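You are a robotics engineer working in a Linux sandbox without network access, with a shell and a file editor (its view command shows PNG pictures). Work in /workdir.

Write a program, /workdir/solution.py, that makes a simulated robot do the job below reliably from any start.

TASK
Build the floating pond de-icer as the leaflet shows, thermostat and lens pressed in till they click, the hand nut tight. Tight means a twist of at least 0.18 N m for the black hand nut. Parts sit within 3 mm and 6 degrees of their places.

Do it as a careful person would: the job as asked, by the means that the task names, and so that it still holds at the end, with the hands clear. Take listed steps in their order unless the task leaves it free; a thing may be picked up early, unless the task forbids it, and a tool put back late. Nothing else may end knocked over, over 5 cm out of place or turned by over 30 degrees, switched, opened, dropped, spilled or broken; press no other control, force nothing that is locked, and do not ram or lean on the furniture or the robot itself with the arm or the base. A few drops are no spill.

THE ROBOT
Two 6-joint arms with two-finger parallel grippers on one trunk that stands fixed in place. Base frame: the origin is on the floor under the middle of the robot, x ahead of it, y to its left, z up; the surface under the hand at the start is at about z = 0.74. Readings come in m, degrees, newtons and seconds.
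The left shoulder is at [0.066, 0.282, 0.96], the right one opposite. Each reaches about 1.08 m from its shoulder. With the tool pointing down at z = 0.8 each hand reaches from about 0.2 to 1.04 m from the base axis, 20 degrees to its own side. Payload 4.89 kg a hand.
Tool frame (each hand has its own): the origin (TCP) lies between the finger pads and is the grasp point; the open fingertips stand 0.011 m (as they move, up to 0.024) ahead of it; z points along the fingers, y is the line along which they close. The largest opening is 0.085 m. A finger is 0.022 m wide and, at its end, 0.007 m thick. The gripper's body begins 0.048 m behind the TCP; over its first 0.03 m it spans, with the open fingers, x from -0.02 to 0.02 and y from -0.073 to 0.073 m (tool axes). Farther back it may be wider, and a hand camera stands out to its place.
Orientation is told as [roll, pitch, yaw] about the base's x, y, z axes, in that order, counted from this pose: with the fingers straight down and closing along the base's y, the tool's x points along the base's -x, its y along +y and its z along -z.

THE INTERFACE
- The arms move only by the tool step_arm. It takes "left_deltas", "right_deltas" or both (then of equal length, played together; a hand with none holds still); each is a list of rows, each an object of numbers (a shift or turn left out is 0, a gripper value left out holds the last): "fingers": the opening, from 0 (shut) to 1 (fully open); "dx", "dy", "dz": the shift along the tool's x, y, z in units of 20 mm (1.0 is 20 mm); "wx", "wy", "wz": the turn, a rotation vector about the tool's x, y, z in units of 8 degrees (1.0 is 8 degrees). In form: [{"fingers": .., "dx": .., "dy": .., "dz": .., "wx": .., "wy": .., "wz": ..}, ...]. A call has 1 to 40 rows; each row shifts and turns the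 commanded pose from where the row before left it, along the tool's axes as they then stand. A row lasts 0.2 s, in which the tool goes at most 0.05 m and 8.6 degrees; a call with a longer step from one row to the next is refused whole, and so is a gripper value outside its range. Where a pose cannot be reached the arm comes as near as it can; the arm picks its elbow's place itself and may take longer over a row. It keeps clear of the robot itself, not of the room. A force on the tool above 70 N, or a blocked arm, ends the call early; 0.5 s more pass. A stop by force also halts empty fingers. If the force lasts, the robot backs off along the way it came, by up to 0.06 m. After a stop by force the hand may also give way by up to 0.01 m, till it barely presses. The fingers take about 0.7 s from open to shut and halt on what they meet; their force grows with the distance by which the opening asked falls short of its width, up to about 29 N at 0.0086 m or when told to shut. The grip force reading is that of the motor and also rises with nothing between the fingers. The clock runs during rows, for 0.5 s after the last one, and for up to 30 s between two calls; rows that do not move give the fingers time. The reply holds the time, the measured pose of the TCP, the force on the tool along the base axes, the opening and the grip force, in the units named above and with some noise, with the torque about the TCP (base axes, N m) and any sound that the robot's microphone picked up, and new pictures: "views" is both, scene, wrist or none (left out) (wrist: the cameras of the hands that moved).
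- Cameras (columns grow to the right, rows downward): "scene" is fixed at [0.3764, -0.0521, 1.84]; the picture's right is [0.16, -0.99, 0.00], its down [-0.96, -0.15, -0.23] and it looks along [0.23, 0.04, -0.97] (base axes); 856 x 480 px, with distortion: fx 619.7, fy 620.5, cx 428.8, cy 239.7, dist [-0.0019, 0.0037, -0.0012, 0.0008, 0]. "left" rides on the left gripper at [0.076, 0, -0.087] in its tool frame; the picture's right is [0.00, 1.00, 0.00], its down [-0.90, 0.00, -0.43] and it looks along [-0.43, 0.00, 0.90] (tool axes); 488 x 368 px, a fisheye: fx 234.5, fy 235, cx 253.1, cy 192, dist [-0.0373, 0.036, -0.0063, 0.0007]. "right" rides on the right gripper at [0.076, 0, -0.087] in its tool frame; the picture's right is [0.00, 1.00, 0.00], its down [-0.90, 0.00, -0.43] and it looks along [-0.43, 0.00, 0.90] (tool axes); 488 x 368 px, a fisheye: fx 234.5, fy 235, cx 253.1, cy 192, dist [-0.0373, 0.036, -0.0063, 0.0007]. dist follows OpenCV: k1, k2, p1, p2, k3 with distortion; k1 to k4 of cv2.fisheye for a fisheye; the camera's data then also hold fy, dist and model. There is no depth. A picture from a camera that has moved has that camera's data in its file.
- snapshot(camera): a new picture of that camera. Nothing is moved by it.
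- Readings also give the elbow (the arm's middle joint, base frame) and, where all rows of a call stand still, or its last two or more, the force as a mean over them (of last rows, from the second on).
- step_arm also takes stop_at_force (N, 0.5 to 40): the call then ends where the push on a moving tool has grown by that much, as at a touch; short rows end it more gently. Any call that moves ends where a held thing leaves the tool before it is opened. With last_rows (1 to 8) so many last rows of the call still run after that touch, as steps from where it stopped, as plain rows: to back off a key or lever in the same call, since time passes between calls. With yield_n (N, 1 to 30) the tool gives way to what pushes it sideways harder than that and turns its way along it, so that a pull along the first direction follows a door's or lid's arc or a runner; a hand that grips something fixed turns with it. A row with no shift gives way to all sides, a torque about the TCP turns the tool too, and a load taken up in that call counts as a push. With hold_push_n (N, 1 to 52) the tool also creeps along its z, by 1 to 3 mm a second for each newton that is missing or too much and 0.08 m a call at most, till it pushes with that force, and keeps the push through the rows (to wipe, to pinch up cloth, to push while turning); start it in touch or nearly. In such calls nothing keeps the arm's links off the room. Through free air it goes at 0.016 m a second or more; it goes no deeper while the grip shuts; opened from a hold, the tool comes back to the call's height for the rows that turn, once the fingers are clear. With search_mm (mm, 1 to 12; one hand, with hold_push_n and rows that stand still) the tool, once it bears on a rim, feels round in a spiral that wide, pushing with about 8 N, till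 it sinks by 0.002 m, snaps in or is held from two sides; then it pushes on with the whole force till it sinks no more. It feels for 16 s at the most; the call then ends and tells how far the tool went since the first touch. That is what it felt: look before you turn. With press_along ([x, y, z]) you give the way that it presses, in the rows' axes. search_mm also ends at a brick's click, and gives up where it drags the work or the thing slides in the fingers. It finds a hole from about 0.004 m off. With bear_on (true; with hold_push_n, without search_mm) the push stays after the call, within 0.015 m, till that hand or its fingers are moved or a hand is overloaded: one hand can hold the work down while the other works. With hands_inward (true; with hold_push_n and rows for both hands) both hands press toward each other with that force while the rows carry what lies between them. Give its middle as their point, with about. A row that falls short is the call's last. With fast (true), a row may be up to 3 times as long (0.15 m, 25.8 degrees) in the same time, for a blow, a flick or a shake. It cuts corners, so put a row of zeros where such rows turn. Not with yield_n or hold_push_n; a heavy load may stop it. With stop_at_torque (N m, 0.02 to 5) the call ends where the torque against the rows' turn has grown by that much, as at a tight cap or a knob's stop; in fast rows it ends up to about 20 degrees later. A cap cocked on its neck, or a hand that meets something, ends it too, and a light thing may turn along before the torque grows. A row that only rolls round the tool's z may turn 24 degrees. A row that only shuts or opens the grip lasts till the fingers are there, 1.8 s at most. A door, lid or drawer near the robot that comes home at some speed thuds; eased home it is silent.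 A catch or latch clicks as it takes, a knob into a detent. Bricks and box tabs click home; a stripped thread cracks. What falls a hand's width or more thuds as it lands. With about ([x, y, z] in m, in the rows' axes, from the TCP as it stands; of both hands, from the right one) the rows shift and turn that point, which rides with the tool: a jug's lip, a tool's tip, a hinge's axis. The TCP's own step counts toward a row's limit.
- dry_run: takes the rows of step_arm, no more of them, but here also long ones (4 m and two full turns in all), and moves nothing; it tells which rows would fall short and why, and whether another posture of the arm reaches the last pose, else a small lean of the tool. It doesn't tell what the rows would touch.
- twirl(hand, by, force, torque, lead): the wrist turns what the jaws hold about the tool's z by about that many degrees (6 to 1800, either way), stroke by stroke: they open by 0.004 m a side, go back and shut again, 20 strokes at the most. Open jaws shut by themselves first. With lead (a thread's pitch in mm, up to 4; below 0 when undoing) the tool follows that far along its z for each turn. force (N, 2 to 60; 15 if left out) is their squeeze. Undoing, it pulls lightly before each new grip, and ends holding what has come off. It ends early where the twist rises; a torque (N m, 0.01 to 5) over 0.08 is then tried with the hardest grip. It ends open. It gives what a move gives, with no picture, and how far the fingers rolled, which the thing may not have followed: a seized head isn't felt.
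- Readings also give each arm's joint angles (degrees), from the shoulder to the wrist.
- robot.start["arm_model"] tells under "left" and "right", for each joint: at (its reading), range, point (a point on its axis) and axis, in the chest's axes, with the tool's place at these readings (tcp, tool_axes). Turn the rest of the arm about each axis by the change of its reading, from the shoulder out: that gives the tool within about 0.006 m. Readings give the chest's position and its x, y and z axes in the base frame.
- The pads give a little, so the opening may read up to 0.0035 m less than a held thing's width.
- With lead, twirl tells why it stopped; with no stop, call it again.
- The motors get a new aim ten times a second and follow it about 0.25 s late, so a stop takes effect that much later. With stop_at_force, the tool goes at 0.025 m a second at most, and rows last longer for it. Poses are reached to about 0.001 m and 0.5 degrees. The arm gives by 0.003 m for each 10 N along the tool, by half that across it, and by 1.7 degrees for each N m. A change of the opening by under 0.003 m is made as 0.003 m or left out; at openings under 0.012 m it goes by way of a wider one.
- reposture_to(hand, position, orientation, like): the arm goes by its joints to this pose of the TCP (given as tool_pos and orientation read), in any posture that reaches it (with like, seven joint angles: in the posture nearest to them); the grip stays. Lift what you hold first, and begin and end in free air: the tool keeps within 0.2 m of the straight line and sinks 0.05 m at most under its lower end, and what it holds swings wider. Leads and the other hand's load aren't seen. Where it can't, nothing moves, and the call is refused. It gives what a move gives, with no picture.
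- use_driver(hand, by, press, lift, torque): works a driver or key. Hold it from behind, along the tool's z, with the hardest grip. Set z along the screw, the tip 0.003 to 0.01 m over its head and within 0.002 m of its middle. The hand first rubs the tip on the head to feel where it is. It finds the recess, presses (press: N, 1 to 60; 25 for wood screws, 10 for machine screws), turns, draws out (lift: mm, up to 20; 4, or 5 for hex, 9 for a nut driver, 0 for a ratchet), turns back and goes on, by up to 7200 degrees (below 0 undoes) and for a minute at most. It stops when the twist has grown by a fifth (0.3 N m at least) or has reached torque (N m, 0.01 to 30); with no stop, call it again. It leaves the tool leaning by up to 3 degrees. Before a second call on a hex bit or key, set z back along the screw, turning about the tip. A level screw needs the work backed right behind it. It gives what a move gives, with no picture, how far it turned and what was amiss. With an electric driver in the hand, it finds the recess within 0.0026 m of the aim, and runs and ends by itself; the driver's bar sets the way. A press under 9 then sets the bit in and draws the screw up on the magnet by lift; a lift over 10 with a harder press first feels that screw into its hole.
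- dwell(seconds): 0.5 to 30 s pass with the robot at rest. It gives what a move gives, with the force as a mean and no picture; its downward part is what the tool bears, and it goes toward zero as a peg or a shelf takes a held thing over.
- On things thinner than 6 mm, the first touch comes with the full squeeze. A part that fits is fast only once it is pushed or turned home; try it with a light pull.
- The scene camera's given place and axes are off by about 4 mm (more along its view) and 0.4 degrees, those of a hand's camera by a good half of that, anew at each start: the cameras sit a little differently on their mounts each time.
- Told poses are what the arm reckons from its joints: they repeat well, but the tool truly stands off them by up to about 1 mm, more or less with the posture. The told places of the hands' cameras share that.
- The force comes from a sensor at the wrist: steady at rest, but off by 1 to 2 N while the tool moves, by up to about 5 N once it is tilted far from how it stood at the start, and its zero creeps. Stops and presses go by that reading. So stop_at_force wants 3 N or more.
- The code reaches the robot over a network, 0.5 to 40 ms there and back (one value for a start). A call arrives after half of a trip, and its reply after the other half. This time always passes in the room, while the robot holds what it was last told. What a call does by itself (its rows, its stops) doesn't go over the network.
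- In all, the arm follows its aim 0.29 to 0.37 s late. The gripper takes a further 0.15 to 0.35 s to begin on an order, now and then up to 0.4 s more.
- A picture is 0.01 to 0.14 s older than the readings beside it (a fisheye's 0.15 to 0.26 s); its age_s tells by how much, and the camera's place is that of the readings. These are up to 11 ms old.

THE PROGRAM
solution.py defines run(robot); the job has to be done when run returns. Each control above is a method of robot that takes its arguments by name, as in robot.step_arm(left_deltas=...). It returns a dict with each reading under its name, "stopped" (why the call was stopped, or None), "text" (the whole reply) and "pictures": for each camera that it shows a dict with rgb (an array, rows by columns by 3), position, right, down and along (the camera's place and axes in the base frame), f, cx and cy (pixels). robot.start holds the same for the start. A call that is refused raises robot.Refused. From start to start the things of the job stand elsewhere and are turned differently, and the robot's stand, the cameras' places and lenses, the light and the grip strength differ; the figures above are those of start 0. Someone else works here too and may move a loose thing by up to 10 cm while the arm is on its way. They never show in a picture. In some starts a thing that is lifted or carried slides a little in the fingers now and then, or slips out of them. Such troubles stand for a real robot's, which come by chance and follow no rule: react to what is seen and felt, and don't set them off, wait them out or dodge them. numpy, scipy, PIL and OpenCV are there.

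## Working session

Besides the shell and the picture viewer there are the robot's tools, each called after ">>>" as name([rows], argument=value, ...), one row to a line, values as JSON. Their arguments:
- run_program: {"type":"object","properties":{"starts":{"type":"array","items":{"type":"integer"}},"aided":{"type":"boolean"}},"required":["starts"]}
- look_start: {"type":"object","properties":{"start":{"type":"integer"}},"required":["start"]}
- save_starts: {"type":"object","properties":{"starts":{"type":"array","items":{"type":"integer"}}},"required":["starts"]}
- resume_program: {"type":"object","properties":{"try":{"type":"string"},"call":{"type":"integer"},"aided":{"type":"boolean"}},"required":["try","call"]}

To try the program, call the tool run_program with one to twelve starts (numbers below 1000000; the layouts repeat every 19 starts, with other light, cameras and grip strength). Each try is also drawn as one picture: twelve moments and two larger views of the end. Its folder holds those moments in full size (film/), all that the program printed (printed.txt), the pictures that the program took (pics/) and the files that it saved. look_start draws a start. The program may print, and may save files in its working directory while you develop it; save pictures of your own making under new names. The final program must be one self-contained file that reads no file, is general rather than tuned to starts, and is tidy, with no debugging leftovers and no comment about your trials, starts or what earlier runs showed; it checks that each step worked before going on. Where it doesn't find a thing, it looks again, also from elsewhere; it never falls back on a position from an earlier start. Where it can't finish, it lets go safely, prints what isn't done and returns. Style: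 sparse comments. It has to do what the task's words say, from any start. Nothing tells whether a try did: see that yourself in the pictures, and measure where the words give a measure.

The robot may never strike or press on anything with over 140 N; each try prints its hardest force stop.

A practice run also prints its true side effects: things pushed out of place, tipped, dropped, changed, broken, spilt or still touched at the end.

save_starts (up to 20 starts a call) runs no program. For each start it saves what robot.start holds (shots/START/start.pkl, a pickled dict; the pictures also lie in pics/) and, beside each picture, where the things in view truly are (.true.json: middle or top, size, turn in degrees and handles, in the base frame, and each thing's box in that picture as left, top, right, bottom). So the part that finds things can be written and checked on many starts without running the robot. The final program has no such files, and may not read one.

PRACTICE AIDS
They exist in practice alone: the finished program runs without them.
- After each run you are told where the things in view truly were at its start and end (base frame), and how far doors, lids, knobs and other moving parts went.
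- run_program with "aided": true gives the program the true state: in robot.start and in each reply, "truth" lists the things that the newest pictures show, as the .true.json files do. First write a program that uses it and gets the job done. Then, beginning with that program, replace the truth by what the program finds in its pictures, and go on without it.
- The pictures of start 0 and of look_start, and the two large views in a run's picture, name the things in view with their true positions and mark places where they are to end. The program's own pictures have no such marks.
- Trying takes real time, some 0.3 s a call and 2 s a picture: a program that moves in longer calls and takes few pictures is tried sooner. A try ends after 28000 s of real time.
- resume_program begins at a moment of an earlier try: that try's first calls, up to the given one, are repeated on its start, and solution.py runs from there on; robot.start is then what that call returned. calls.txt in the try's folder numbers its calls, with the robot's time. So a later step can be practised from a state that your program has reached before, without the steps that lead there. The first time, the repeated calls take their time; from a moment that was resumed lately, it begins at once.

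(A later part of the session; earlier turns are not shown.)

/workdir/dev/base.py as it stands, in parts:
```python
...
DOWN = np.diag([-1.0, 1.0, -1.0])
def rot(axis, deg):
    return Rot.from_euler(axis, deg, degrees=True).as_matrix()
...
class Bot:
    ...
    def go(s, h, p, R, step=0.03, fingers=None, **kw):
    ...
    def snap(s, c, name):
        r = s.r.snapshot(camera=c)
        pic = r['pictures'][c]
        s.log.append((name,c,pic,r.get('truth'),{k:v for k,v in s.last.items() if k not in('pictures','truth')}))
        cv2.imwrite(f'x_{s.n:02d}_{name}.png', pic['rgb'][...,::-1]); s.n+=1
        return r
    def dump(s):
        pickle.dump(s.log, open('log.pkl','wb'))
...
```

View /workdir/pics/a.png

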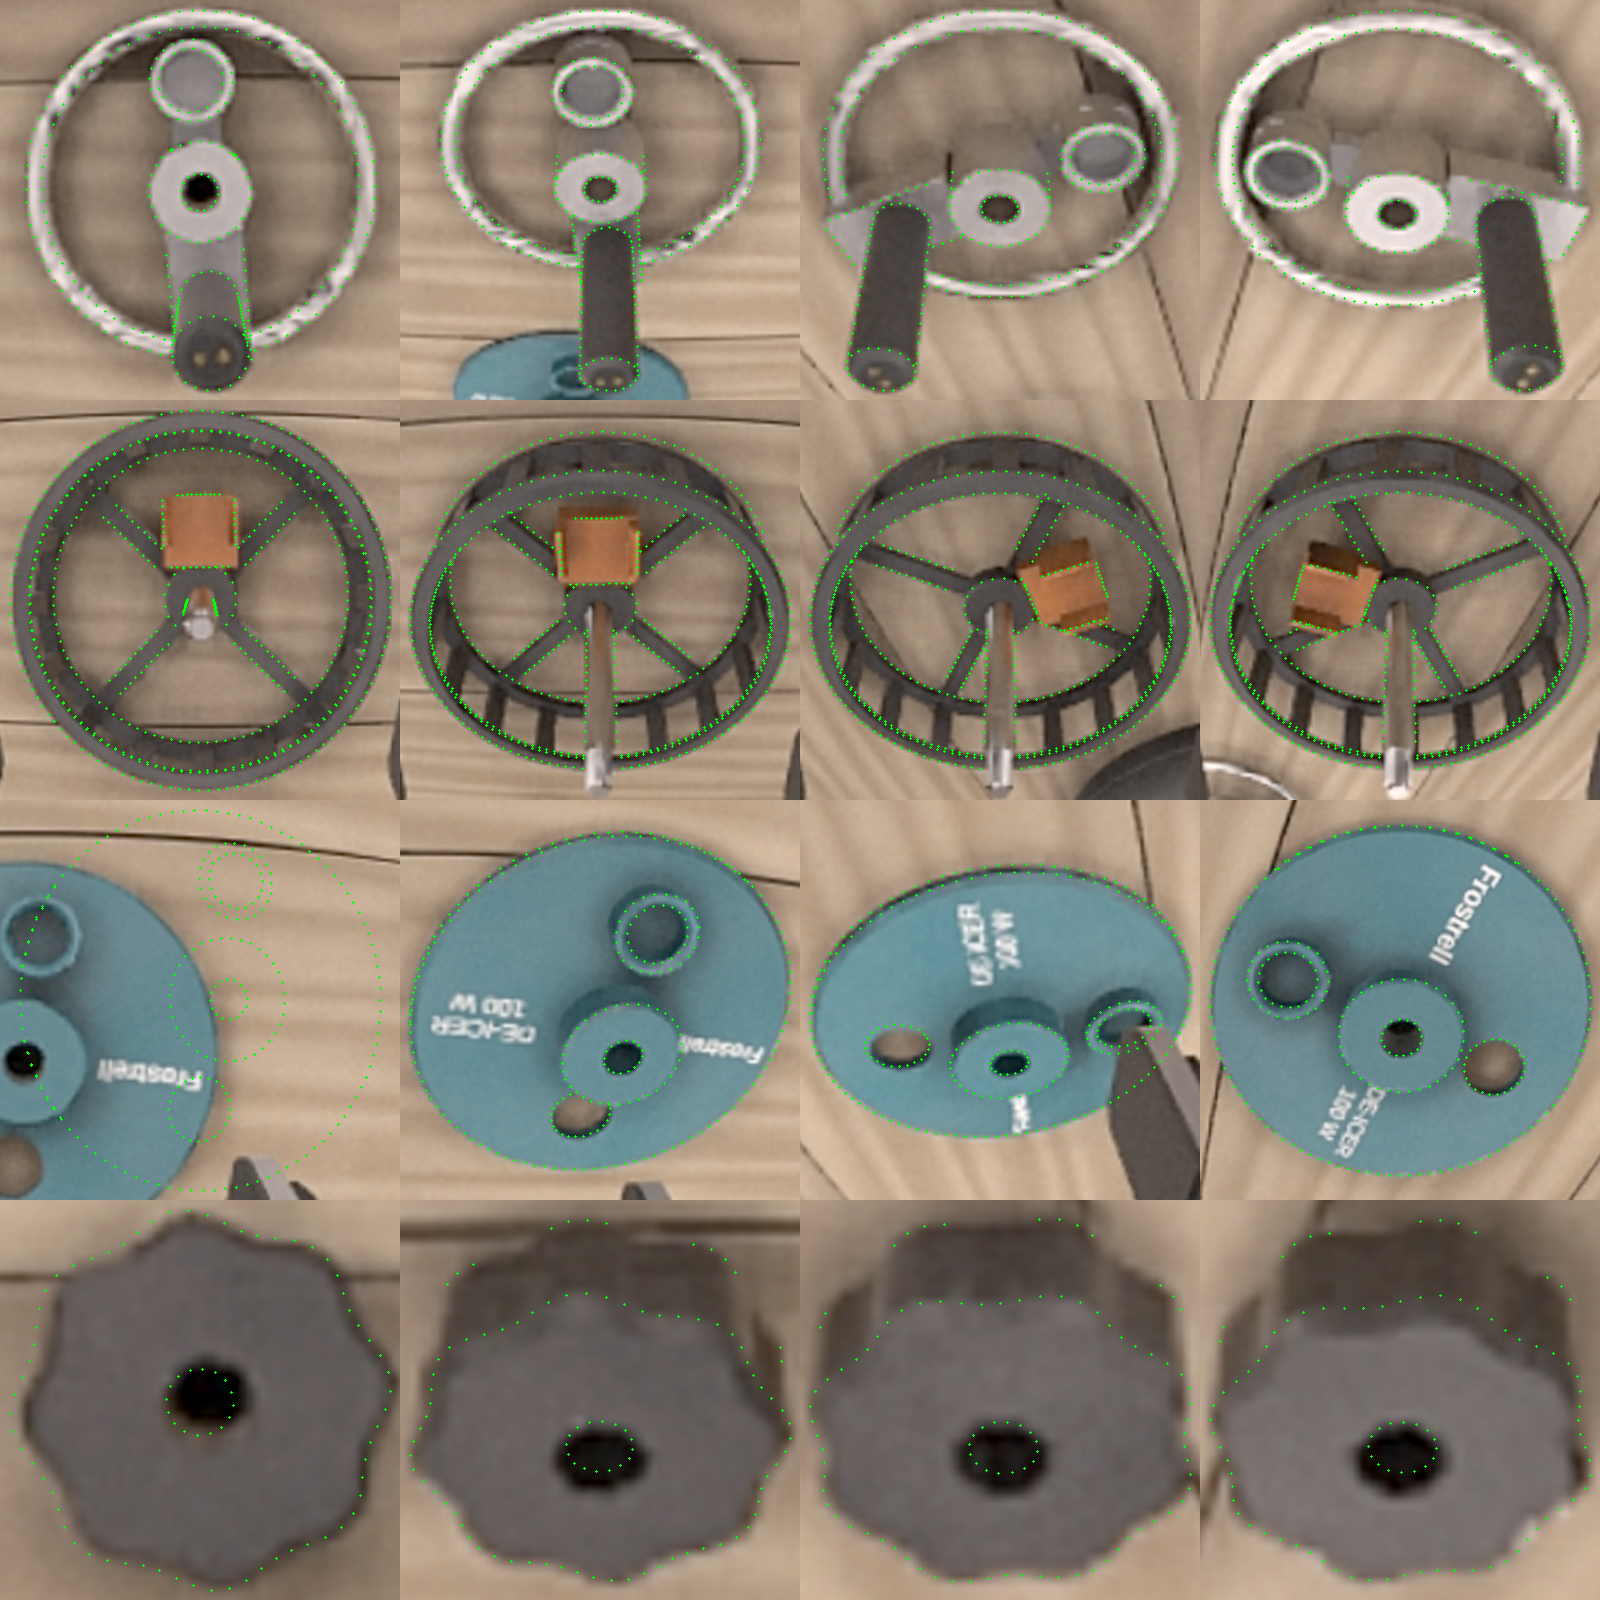

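```bash
cd /workdir; cat dev/base.py > solution.py; cat >> solution.py <<'EOF'
def run(robot):
    b = Bot(robot)
    T = {t['name']:t for t in robot.start['truth']}
    def step(rows,tag='',**kw):
        b.last=r=robot.step_arm(right_deltas=rows,**kw)
        print(tag,r['clock'],r['right_tool_pos'],r['right_orientation'],r['right_force'],r['right_wrist_torque'],r['right_grip_width'],r['right_grasp_force'],r['stopped'])
        return r
    b.go('right',(0.42,-0.1,0.80),DOWN)
    for i in range(3): step([{}],'zero')
    r=robot.dwell(seconds=1); print(r['text'], r.keys())
    for i in range(4): step([{'dx':0.015},{}],'dx.3')
    for i in range(4): step([{'dx':-0.015},{}],'-dx.3')
    for i in range(3): step([{'dy':0.05},{}],'dy1')
    for i in range(3): step([{'dy':-0.05},{}],'-dy1')
    for i in range(3): step([{'dy':0.5},{},{}],'dy10')
    for i in range(3): step([{'dy':-0.5},{},{}],'-dy10')
    for i in range(3): step([{'wx':0.02},{}],'wx.16')
    for i in range(3): step([{'wx':-0.02},{}],'-wx.16')
    for w in (85,60,46,34,16,0):
        b.go('right',(0.42,-0.1,0.77),DOWN,fingers=w/85)
        step([{},{},{}],'open%d'%w)
        b.snap('right','open')
        r=step([{'dz':0.05}]*25,'touch',stop_at_force=4)
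        if w==85: print(r['text'])
        step([{},{},{}],'after')
        step([{'dz':-0.25},{},{}],'up5')
    c=T['slotted heater guard']['centre']
    b.go('right',(0.42,-0.1,0.92),DOWN,fingers=0.5)
    b.go('right',(c[0],c[1],0.92),DOWN)
    r=b.snap('right','guard'); c=[t for t in r['truth'] if 'guard' in t['name']][0]['centre']
    b.go('right',(c[0],c[1],0.92),DOWN)
    b.go('right',(c[0],c[1],0.825),DOWN)
    step([{},{},{}],'before')
    r=step([{'fingers':0}],'shut'); print(r['text'])
    b.go('right',(c[0],c[1],0.84),DOWN)
    step([{},{},{}],'lifted')
    b.snap('right','guard')
    b.go('right',(0.42,-0.03,0.84),rot('z',60)@DOWN)
    r=step([{'dz':0.05}]*25,'touch',stop_at_force=4)
    step([{'fingers':0.5}],'open')
    b.go('right',(0.42,-0.03,0.94),rot('z',60)@DOWN)
    print(robot.dry_run(right_deltas=[{'dx':-10},{'dx':-20}]))
    b.dump()
EOF
```

```text
(no output)
```

>>> run_program(starts=[10], aided=true)

```text
start 10: the program ran to its end; ended at 106 s after 82 calls; force stops 0; side effects: none; picture: runs/004_start10/film.png
truly, at the start (base frame, m): slotted heater guard middle [0.593, 0.016, 0.79], turned 91.0 degrees; heating element middle [0.545, -0.173, 0.774], turned -86.0 degrees; ring float middle [0.529, 0.214, 0.759], turned -83.0 degrees; teal cover middle [0.717, -0.246, 0.748], turned -97.0 degrees; red thermostat middle [0.754, -0.016, 0.748], turned -180.0 degrees; black hand nut middle [0.661, -0.367, 0.749], turned -106.0 degrees; amber lens middle [0.811, 0.21, 0.748], turned 137.0 degrees; leaflet middle [0.949, 0.0, 0.873], turned -90.0 degrees
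truly, at the end (base frame, m): slotted heater guard middle [0.42, -0.031, 0.79], turned 151.0 degrees; heating element middle [0.545, -0.173, 0.774], turned -86.0 degrees; ring float middle [0.529, 0.214, 0.759], turned -83.0 degrees; teal cover middle [0.717, -0.246, 0.748], turned -97.0 degrees; red thermostat middle [0.754, -0.016, 0.748], turned -180.0 degrees; black hand nut middle [0.661, -0.367, 0.749], turned -106.0 degrees; amber lens middle [0.811, 0.21, 0.748], turned 137.0 degrees
, 88.8, 126.4, 89.8, 28.1]
right_elbow: [0.284, -0.2929, 1.298]
right joints allow a turn about the tool's z of: [140.0, -200.0]
chest position: [-0.0002, -0.0, 0.96]
chest axes: [[1.0, 0.0, 0.0], [0.0, 1.0, 0.0], [0.0, 0.0, 1.0]]
go right [0.593 0.016 0.84 ] err [-0.4  0.3 -0.4] 0.22 None [0.5, 0.3, -2.3] [28.1, 36.4, 0.0, 87.8, 124.0, 90.1, 28.1] 94.9
lifted 96.2 [0.5928, 0.0164, 0.8397] [-0.2, 0.1, 0.0] [0.6, 0.3, -2.3] [-0.05, 0.07, -0.02] 0.0099 38.0 None
go right [ 0.42 -0.03  0.84] err [ 0.3 -0.2 -0.4] 0.14 None [0.8, -0.4, -1.4] [32.6, 19.1, 0.0, 116.4, 135.5, 89.9, -27.3] 98.7
touch 102.9 [0.4205, -0.0296, 0.8249] [0.0, -0.1, 59.9] [1.0, 0.0, 0.1] [-0.05, 0.11, 0.03] 0.0099 37.3 stopped in row 18 (right hand): the force on the tool changed by as much as was asked; the commanded pose now lies on the row's line, as far along as the tool got
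open 104.4 [0.4205, -0.0296, 0.8249] [0.0, -0.1, 59.9] [1.0, -0.3, 0.6] [0.04, 0.15, 0.01] 0.0432 0.2 None
go right [ 0.42 -0.03  0.94] err [-0.4 -0.5  0.2] 0.14 None [0.8, 0.2, -0.2] [32.6, 9.9, 0.0, 110.2, 120.2, 89.9, -27.3] 105.8
{'stopped': None, 'text': 'right hand would fall short: row 2 (row 2: the arm would meet the other arm; short by 0.273 m and 0.0 degrees; no clear posture reaches the last pose from here)', 'right hand would fall short': 'row 2 (row 2: the arm would meet the other arm; short by 0.273 m and 0.0 degrees; no clear posture reaches the last pose from here)', 'truth': [{'name': 'slotted heater guard', 'centre': [0.42, -0.031, 0.79], 'size': [0.146, 0.146, 0.101], 'yaw': 151.0, 'tilt': 0, 'foot_top_z': [0.74, 0.841]}, {'name': 'heating element', 'centre': [0.545, -0.173, 0.774], 'size': [0.111, 0.111, 0.071], 'yaw': -86.0, 'tilt': 0, 'foot_top_z': [0.739, 0.81]}, {'name': 'ring float', 'centre': [0.529, 0.214, 0.759], 'size': [0.176, 0.176, 0.038], 'yaw': -83.0, 'tilt': 0, 'foot_top_z': [0.74, 0.778]}, {'name': 'teal cover', 'centre': [0.717, -0.246, 0.748], 'size': [0.116, 0.116, 0.017], 'yaw': -97.0, 'tilt': 0, 'foot_top_z': [0.74, 0.757]}, {'name': 'red thermostat', 'centre': [0.754, -0.016, 0.748], 'size': [0.016, 0.016, 0.025], 'yaw': -180.0, 'tilt': 90, 'foot_top_z': [0.74, 0.756]}, {'name': 'black hand nut', 'centre': [0.661, -0.367, 0.749], 'size': [0.034, 0.034, 0.019], 'yaw': -106.0, 'tilt': 0, 'foot_top_z': [0.74, 0.759]}, {'name': 'amber lens', 'centre': [0.811, 0.21, 0.748], 'size': [0.016, 0.016, 0.022], 'yaw': 137.0, 'tilt': 90, 'foot_top_z': [0.74, 0.756]}], 'pictures': {}}
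```

```bash
cd /workdir; grep -v '^left\|^chest\|elbow' runs/004*/printed.txt | cut -c1-260
```

```text
go right [ 0.42 -0.1   0.8 ] err [-0.3  0.5  0.4] 0.1 None [0.9, -0.5, 0.3] [25.6, 18.7, 0.0, 126.1, 144.9, 90.0, 25.6] 2.5
zero 3.4 [0.4192, -0.0998, 0.8001] [0.0, -0.1, 0.0] [0.8, -0.3, 0.2] [0.02, 0.11, 0.02] 0.0851 0.0 None
zero 4.2 [0.4192, -0.0998, 0.8001] [0.0, -0.1, 0.0] [0.7, -0.3, 0.3] [0.02, 0.1, 0.02] 0.0851 0.1 None
zero 5.1 [0.4192, -0.0998, 0.8001] [0.0, -0.1, 0.0] [0.9, -0.2, 0.2] [0.01, 0.13, 0.02] 0.0851 0.1 None
clock: 6.6
right_tool_pos: [0.4192, -0.0998, 0.8001]
right_orientation: [0.0, -0.1, 0.0]
right_force: [1.0, -0.2, 0.4]
right_mean force: [0.88, -0.23, 0.26]
right_wrist_torque: [0.0, 0.14, 0.01]
right_grip_width: 0.0851
right_grasp_force: 0.0
right_joint angles: [25.5, 18.7, 0.0, 126.2, 144.9, 90.0, 25.6]
dx.3 7.7 [0.4192, -0.0998, 0.8001] [0.0, -0.1, 0.0] [0.9, -0.2, 0.2] [0.0, 0.13, 0.02] 0.0851 0.1 None
dx.3 8.8 [0.4192, -0.0998, 0.8001] [0.0, -0.1, 0.0] [1.0, -0.2, 0.4] [0.01, 0.15, 0.02] 0.0851 0.0 None
dx.3 9.9 [0.4192, -0.0998, 0.8001] [0.0, -0.1, 0.0] [0.9, -0.2, 0.2] [0.01, 0.12, 0.02] 0.0851 0.1 None
dx.3 10.9 [0.4183, -0.0993, 0.8001] [0.0, -0.1, 0.0] [1.1, -0.4, 0.4] [0.05, 0.16, 0.01] 0.0851 0.1 None
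-dx.3 12.0 [0.4184, -0.0993, 0.8001] [0.0, -0.1, 0.0] [1.2, -0.2, 0.4] [0.02, 0.18, 0.02] 0.0851 0.1 None
-dx.3 13.1 [0.4191, -0.0997, 0.8002] [0.0, -0.1, 0.0] [0.9, 0.2, 0.4] [-0.03, 0.13, 0.0] 0.0851 0.0 None
-dx.3 14.2 [0.419, -0.0997, 0.8002] [0.0, -0.1, 0.0] [0.6, 0.0, 0.4] [0.0, 0.08, 0.01] 0.0851 0.2 None
-dx.3 15.2 [0.419, -0.0997, 0.8002] [0.0, -0.1, 0.0] [0.8, 0.0, 0.6] [0.0, 0.11, 0.0] 0.0851 0.1 None
dy1 16.3 [0.4196, -0.0988, 0.8001] [0.0, -0.1, 0.0] [0.9, 0.0, 0.2] [-0.02, 0.14, 0.02] 0.0851 0.0 None
dy1 17.4 [0.4195, -0.0975, 0.8003] [0.0, -0.1, 0.0] [0.8, -0.8, 0.4] [0.09, 0.12, 0.0] 0.0851 0.0 None
dy1 18.5 [0.4199, -0.0963, 0.8002] [0.0, -0.1, 0.0] [1.0, -0.7, 0.0] [0.09, 0.15, -0.02] 0.0851 0.1 None
-dy1 19.6 [0.4194, -0.0975, 0.8001] [0.0, -0.1, 0.0] [1.1, -0.8, 0.2] [0.11, 0.17, -0.01] 0.0851 0.1 None
-dy1 20.6 [0.4195, -0.0987, 0.8002] [0.1, -0.1, 0.0] [1.1, -0.5, 0.5] [0.06, 0.16, -0.03] 0.0851 0.2 None
-dy1 21.7 [0.4192, -0.0995, 0.8001] [0.0, -0.1, 0.0] [0.9, -0.3, 0.8] [0.03, 0.14, 0.0] 0.0851 0.2 None
dy10 23.0 [0.4195, -0.0895, 0.8001] [0.0, -0.1, 0.0] [0.9, 0.0, 0.1] [0.0, 0.15, 0.0] 0.0851 0.1 None
dy10 24.2 [0.4196, -0.0794, 0.8] [0.0, -0.1, 0.0] [1.2, -0.5, 0.2] [0.04, 0.18, 0.01] 0.0851 0.1 None
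dy10 25.5 [0.4191, -0.0696, 0.8002] [0.0, -0.1, 0.0] [1.1, -0.7, 0.4] [0.09, 0.15, 0.0] 0.0851 0.1 None
-dy10 26.8 [0.4195, -0.0791, 0.8002] [0.0, -0.1, 0.0] [1.0, 0.7, 0.0] [-0.12, 0.16, -0.01] 0.0851 0.0 None
-dy10 28.1 [0.4197, -0.0893, 0.8003] [0.0, -0.1, 0.0] [0.8, 0.2, 0.1] [-0.03, 0.13, -0.01] 0.0851 0.1 None
-dy10 29.4 [0.4194, -0.0992, 0.8002] [0.1, -0.1, 0.0] [0.1, 0.4, 0.8] [-0.08, 0.04, 0.01] 0.0851 0.2 None
wx.16 30.4 [0.4194, -0.0992, 0.8001] [0.0, -0.1, 0.0] [0.2, 0.2, 0.5] [-0.06, 0.06, 0.02] 0.0851 0.1 None
wx.16 31.5 [0.4194, -0.0992, 0.8001] [-0.4, 0.2, 0.0] [0.4, 0.3, 0.4] [-0.05, 0.09, 0.0] 0.0851 0.0 None
wx.16 32.6 [0.4194, -0.0991, 0.8002] [-0.4, 0.2, 0.0] [0.7, 0.3, 0.6] [-0.05, 0.13, -0.01] 0.0851 0.1 None
-wx.16 33.7 [0.4194, -0.0991, 0.8002] [-0.4, 0.2, 0.0] [0.6, 0.5, 0.2] [-0.08, 0.12, -0.01] 0.0851 0.0 None
-wx.16 34.7 [0.4194, -0.0991, 0.8002] [-0.4, 0.2, 0.0] [0.6, 0.6, 0.5] [-0.09, 0.12, 0.01] 0.0851 0.1 None
-wx.16 35.8 [0.4194, -0.0992, 0.8002] [0.1, -0.1, 0.0] [0.8, 0.3, 0.5] [-0.05, 0.13, 0.01] 0.0851 0.0 None
go right [ 0.42 -0.1   0.77] err [-0.1 -0.1 -0.8] 0.1 None [0.4, 0.0, 0.4] [25.5, 23.1, 0.0, 126.9, 149.9, 90.0, 25.5] 36.9
open85 38.2 [0.42, -0.1001, 0.7694] [0.0, 0.0, 0.0] [0.4, 0.0, 0.5] [-0.01, 0.06, 0.03] 0.0851 0.1 None
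touch 43.0 [0.42, -0.0998, 0.751] [0.0, 0.0, 0.0] [1.3, 0.0, 0.6] [0.02, 0.15, 0.01] 0.0851 0.2 stopped in row 22 (right hand): the force on the tool changed by as much as was asked; the commanded pose now lies on the row's line, as far along as the tool got
clock: 43.0
right_tool_pos: [0.42, -0.0998, 0.751]
right_orientation: [0.0, 0.0, 0.0]
right_force: [1.3, 0.0, 0.6]
right_wrist_torque: [0.02, 0.15, 0.01]
right_grip_width: 0.0851
right_grasp_force: 0.2
right_joint angles: [25.5, 25.8, 0.0, 127.2, 153.0, 90.0, 25.5]
right joints allow a turn about the tool's z of: [150.0, -200.0]
stopped in row 22 (right hand): the force on the tool changed by as much as was asked; the commanded pose now lies on the row's line, as far along as the tool got
after 44.3 [0.42, -0.0998, 0.751] [0.0, 0.0, 0.0] [1.0, 0.2, 0.1] [-0.02, 0.14, 0.0] 0.0851 0.1 None
up5 45.6 [0.4199, -0.0999, 0.756] [0.0, 0.0, 0.0] [0.6, -0.4, -0.2] [0.05, 0.09, -0.01] 0.0851 0.0 None
go right [ 0.42 -0.1   0.77] err [ 0.7 -0.5 -0.4] 0.0 None [1.1, 0.5, -0.3] [25.4, 23.1, 0.0, 126.8, 149.9, 90.0, 25.4] 47.1
open60 48.4 [0.4207, -0.1005, 0.7696] [0.0, 0.0, 0.0] [1.1, 0.6, -0.6] [-0.09, 0.15, -0.02] 0.0605 0.1 None
touch 51.6 [0.4207, -0.1004, 0.759] [0.0, 0.0, 0.0] [0.4, -0.1, 0.8] [0.01, 0.02, -0.02] 0.0605 0.1 stopped in row 13 (right hand): the force on the tool changed by as much as was asked; the commanded pose now lies on the row's line, as far along as the tool g
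after 52.9 [0.4207, -0.1003, 0.759] [0.0, 0.0, 0.0] [0.4, -0.1, 0.7] [0.01, 0.05, -0.02] 0.0605 0.1 None
up5 54.1 [0.4206, -0.1005, 0.7643] [0.0, 0.0, 0.0] [0.8, 0.0, 0.0] [-0.01, 0.11, -0.02] 0.0605 0.1 None
go right [ 0.42 -0.1   0.77] err [-0.1  0.  -0.4] 0.0 None [0.8, -0.1, -0.1] [25.5, 23.0, 0.0, 126.9, 149.9, 90.0, 25.5] 55.7
open46 57.0 [0.4198, -0.1001, 0.7696] [0.0, 0.0, 0.0] [0.6, -0.1, 0.0] [0.01, 0.09, -0.02] 0.0464 0.0 None
touch 59.5 [0.4197, -0.0997, 0.7619] [0.0, 0.0, 0.0] [0.8, -0.3, 0.7] [0.04, 0.11, 0.0] 0.0464 0.1 stopped in row 10 (right hand): the force on the tool changed by as much as was asked; the commanded pose now lies on the row's line, as far along as the tool go
after 60.8 [0.4197, -0.0997, 0.7619] [0.0, 0.0, 0.0] [0.5, -0.2, 0.3] [0.03, 0.07, 0.01] 0.0464 0.0 None
up5 62.0 [0.4197, -0.0999, 0.7671] [0.0, 0.0, 0.0] [1.0, 0.0, -0.7] [0.0, 0.13, 0.0] 0.0464 0.0 None
go right [ 0.42 -0.1   0.77] err [-0.2  0.2 -0.2] 0.0 None [0.6, 0.7, -0.2] [25.5, 23.0, 0.0, 126.9, 149.9, 90.0, 25.5] 63.6
open34 64.9 [0.4198, -0.0998, 0.7698] [0.0, 0.0, 0.0] [0.7, 0.9, -0.2] [-0.14, 0.1, 0.0] 0.0344 0.0 None
touch 67.1 [0.4198, -0.0997, 0.7635] [0.0, 0.0, 0.0] [0.5, 0.1, 0.9] [-0.02, 0.05, 0.02] 0.0344 0.0 stopped in row 9 (right hand): the force on the tool changed by as much as was asked; the commanded pose now lies on the row's line, as far along as the tool go
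after 68.4 [0.4198, -0.0997, 0.7635] [0.0, 0.0, 0.0] [0.3, 0.2, 0.7] [-0.04, 0.04, 0.02] 0.0344 0.1 None
up5 69.7 [0.4199, -0.0997, 0.7684] [0.0, 0.0, 0.0] [0.1, 0.2, 0.2] [-0.04, 0.03, 0.0] 0.0344 0.0 None
go right [ 0.42 -0.1   0.77] err [ 0.  -0.7  0.1] 0.0 None [0.3, 0.3, 0.0] [25.4, 23.0, 0.0, 126.9, 149.9, 90.0, 25.4] 71.2
open16 72.5 [0.42, -0.1007, 0.7701] [0.0, 0.0, 0.0] [0.5, 0.3, -0.2] [-0.06, 0.07, 0.02] 0.0163 0.0 None
touch 74.6 [0.4201, -0.1003, 0.7645] [0.0, 0.0, 0.0] [0.9, -0.2, 0.5] [0.03, 0.11, 0.02] 0.0163 0.1 stopped in row 8 (right hand): the force on the tool changed by as much as was asked; the commanded pose now lies on the row's line, as far along as the tool go
after 75.9 [0.4201, -0.1003, 0.7645] [0.0, 0.0, 0.0] [0.7, -0.2, 0.2] [0.01, 0.1, 0.02] 0.0163 0.0 None
up5 77.2 [0.42, -0.1008, 0.7697] [0.0, 0.0, 0.0] [0.7, 0.2, 0.2] [-0.02, 0.09, 0.0] 0.0163 0.0 None
go right [ 0.42 -0.1   0.77] err [ 0.5  0.4 -0.4] 0.0 None [0.8, -0.1, 0.4] [25.5, 23.1, 0.0, 126.8, 149.9, 90.0, 25.5] 78.6
open0 79.9 [0.4206, -0.0996, 0.7696] [0.0, 0.0, 0.0] [0.8, -0.2, 0.1] [0.04, 0.1, 0.01] 0.0 27.9 None
touch 82.2 [0.4204, -0.0994, 0.764] [0.0, 0.0, 0.0] [0.9, -0.2, 1.0] [0.06, 0.11, 0.02] 0.0 27.9 stopped in row 9 (right hand): the force on the tool changed by as much as was asked; the commanded pose now lies on the row's line, as far along as the tool got
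after 83.5 [0.4204, -0.0994, 0.764] [0.0, 0.0, 0.0] [0.9, -0.2, 0.5] [0.04, 0.14, 0.02] 0.0 28.4 None
up5 84.8 [0.4204, -0.0996, 0.769] [0.0, 0.0, 0.0] [1.3, -0.4, -0.5] [0.08, 0.2, 0.0] 0.0 28.7 None
go right [ 0.42 -0.1   0.92] err [-0.4  0.1  0.7] 0.14 None [0.5, 0.0, -0.5] [25.5, 5.1, 0.0, 119.2, 124.4, 90.0, 25.5] 86.7
go right [0.593 0.016 0.92 ] err [ 0.6  0.6 -1.1] 0.22 None [1.0, -0.6, -0.1] [28.1, 31.2, 0.0, 83.3, 114.3, 90.1, 28.1] 88.9
go right [0.593 0.016 0.92 ] err [ 0.  -0.8 -0.3] 0.28 None [0.6, 0.0, -0.3] [28.0, 31.0, 0.0, 83.4, 114.2, 90.1, 28.0] 89.8
go right [0.593 0.016 0.825] err [-0.1  0.4  0. ] 0.32 None [0.8, 0.2, 0.2] [28.0, 37.4, 0.0, 88.7, 126.3, 89.8, 28.0] 91.3
before 92.6 [0.5928, 0.0164, 0.8249] [0.3, -0.1, 0.0] [0.8, 0.2, 0.4] [-0.05, 0.11, 0.0] 0.0429 0.0 None
shut 94.1 [0.5928, 0.0163, 0.825] [0.3, -0.1, 0.0] [0.8, 0.2, 0.3] [-0.07, 0.12, 0.01] 0.0099 37.6 None
clock: 94.1
right_tool_pos: [0.5928, 0.0163, 0.825]
right_orientation: [0.3, -0.1, 0.0]
right_force: [0.8, 0.2, 0.3]
right_mean force: [0.75, 0.12, 0.36]
right_wrist_torque: [-0.07, 0.12, 0.01]
right_grip_width: 0.0099
right_grasp_force: 37.6
right_joint angles: [28.0, 37.4, 0.0, 88.8, 126.4, 89.8, 28.1]
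right joints allow a turn about the tool's z of: [140.0, -200.0]
go right [0.593 0.016 0.84 ] err [-0.4  0.3 -0.4] 0.22 None [0.5, 0.3, -2.3] [28.1, 36.4, 0.0, 87.8, 124.0, 90.1, 28.1] 94.9
lifted 96.2 [0.5928, 0.0164, 0.8397] [-0.2, 0.1, 0.0] [0.6, 0.3, -2.3] [-0.05, 0.07, -0.02] 0.0099 38.0 None
go right [ 0.42 -0.03  0.84] err [ 0.3 -0.2 -0.4] 0.14 None [0.8, -0.4, -1.4] [32.6, 19.1, 0.0, 116.4, 135.5, 89.9, -27.3] 98.7
touch 102.9 [0.4205, -0.0296, 0.8249] [0.0, -0.1, 59.9] [1.0, 0.0, 0.1] [-0.05, 0.11, 0.03] 0.0099 37.3 stopped in row 18 (right hand): the force on the tool changed by as much as was asked; the commanded pose now lies on the row's line, as far along as the to
open 104.4 [0.4205, -0.0296, 0.8249] [0.0, -0.1, 59.9] [1.0, -0.3, 0.6] [0.04, 0.15, 0.01] 0.0432 0.2 None
go right [ 0.42 -0.03  0.94] err [-0.4 -0.5  0.2] 0.14 None [0.8, 0.2, -0.2] [32.6, 9.9, 0.0, 110.2, 120.2, 89.9, -27.3] 105.8
{'stopped': None, 'text': 'right hand would fall short: row 2 (row 2: the arm would meet the other arm; short by 0.273 m and 0.0 degrees; no clear posture reaches the last pose from here)', 'right hand would fall short': 'row 2 (row 2: the arm would meet the o
```

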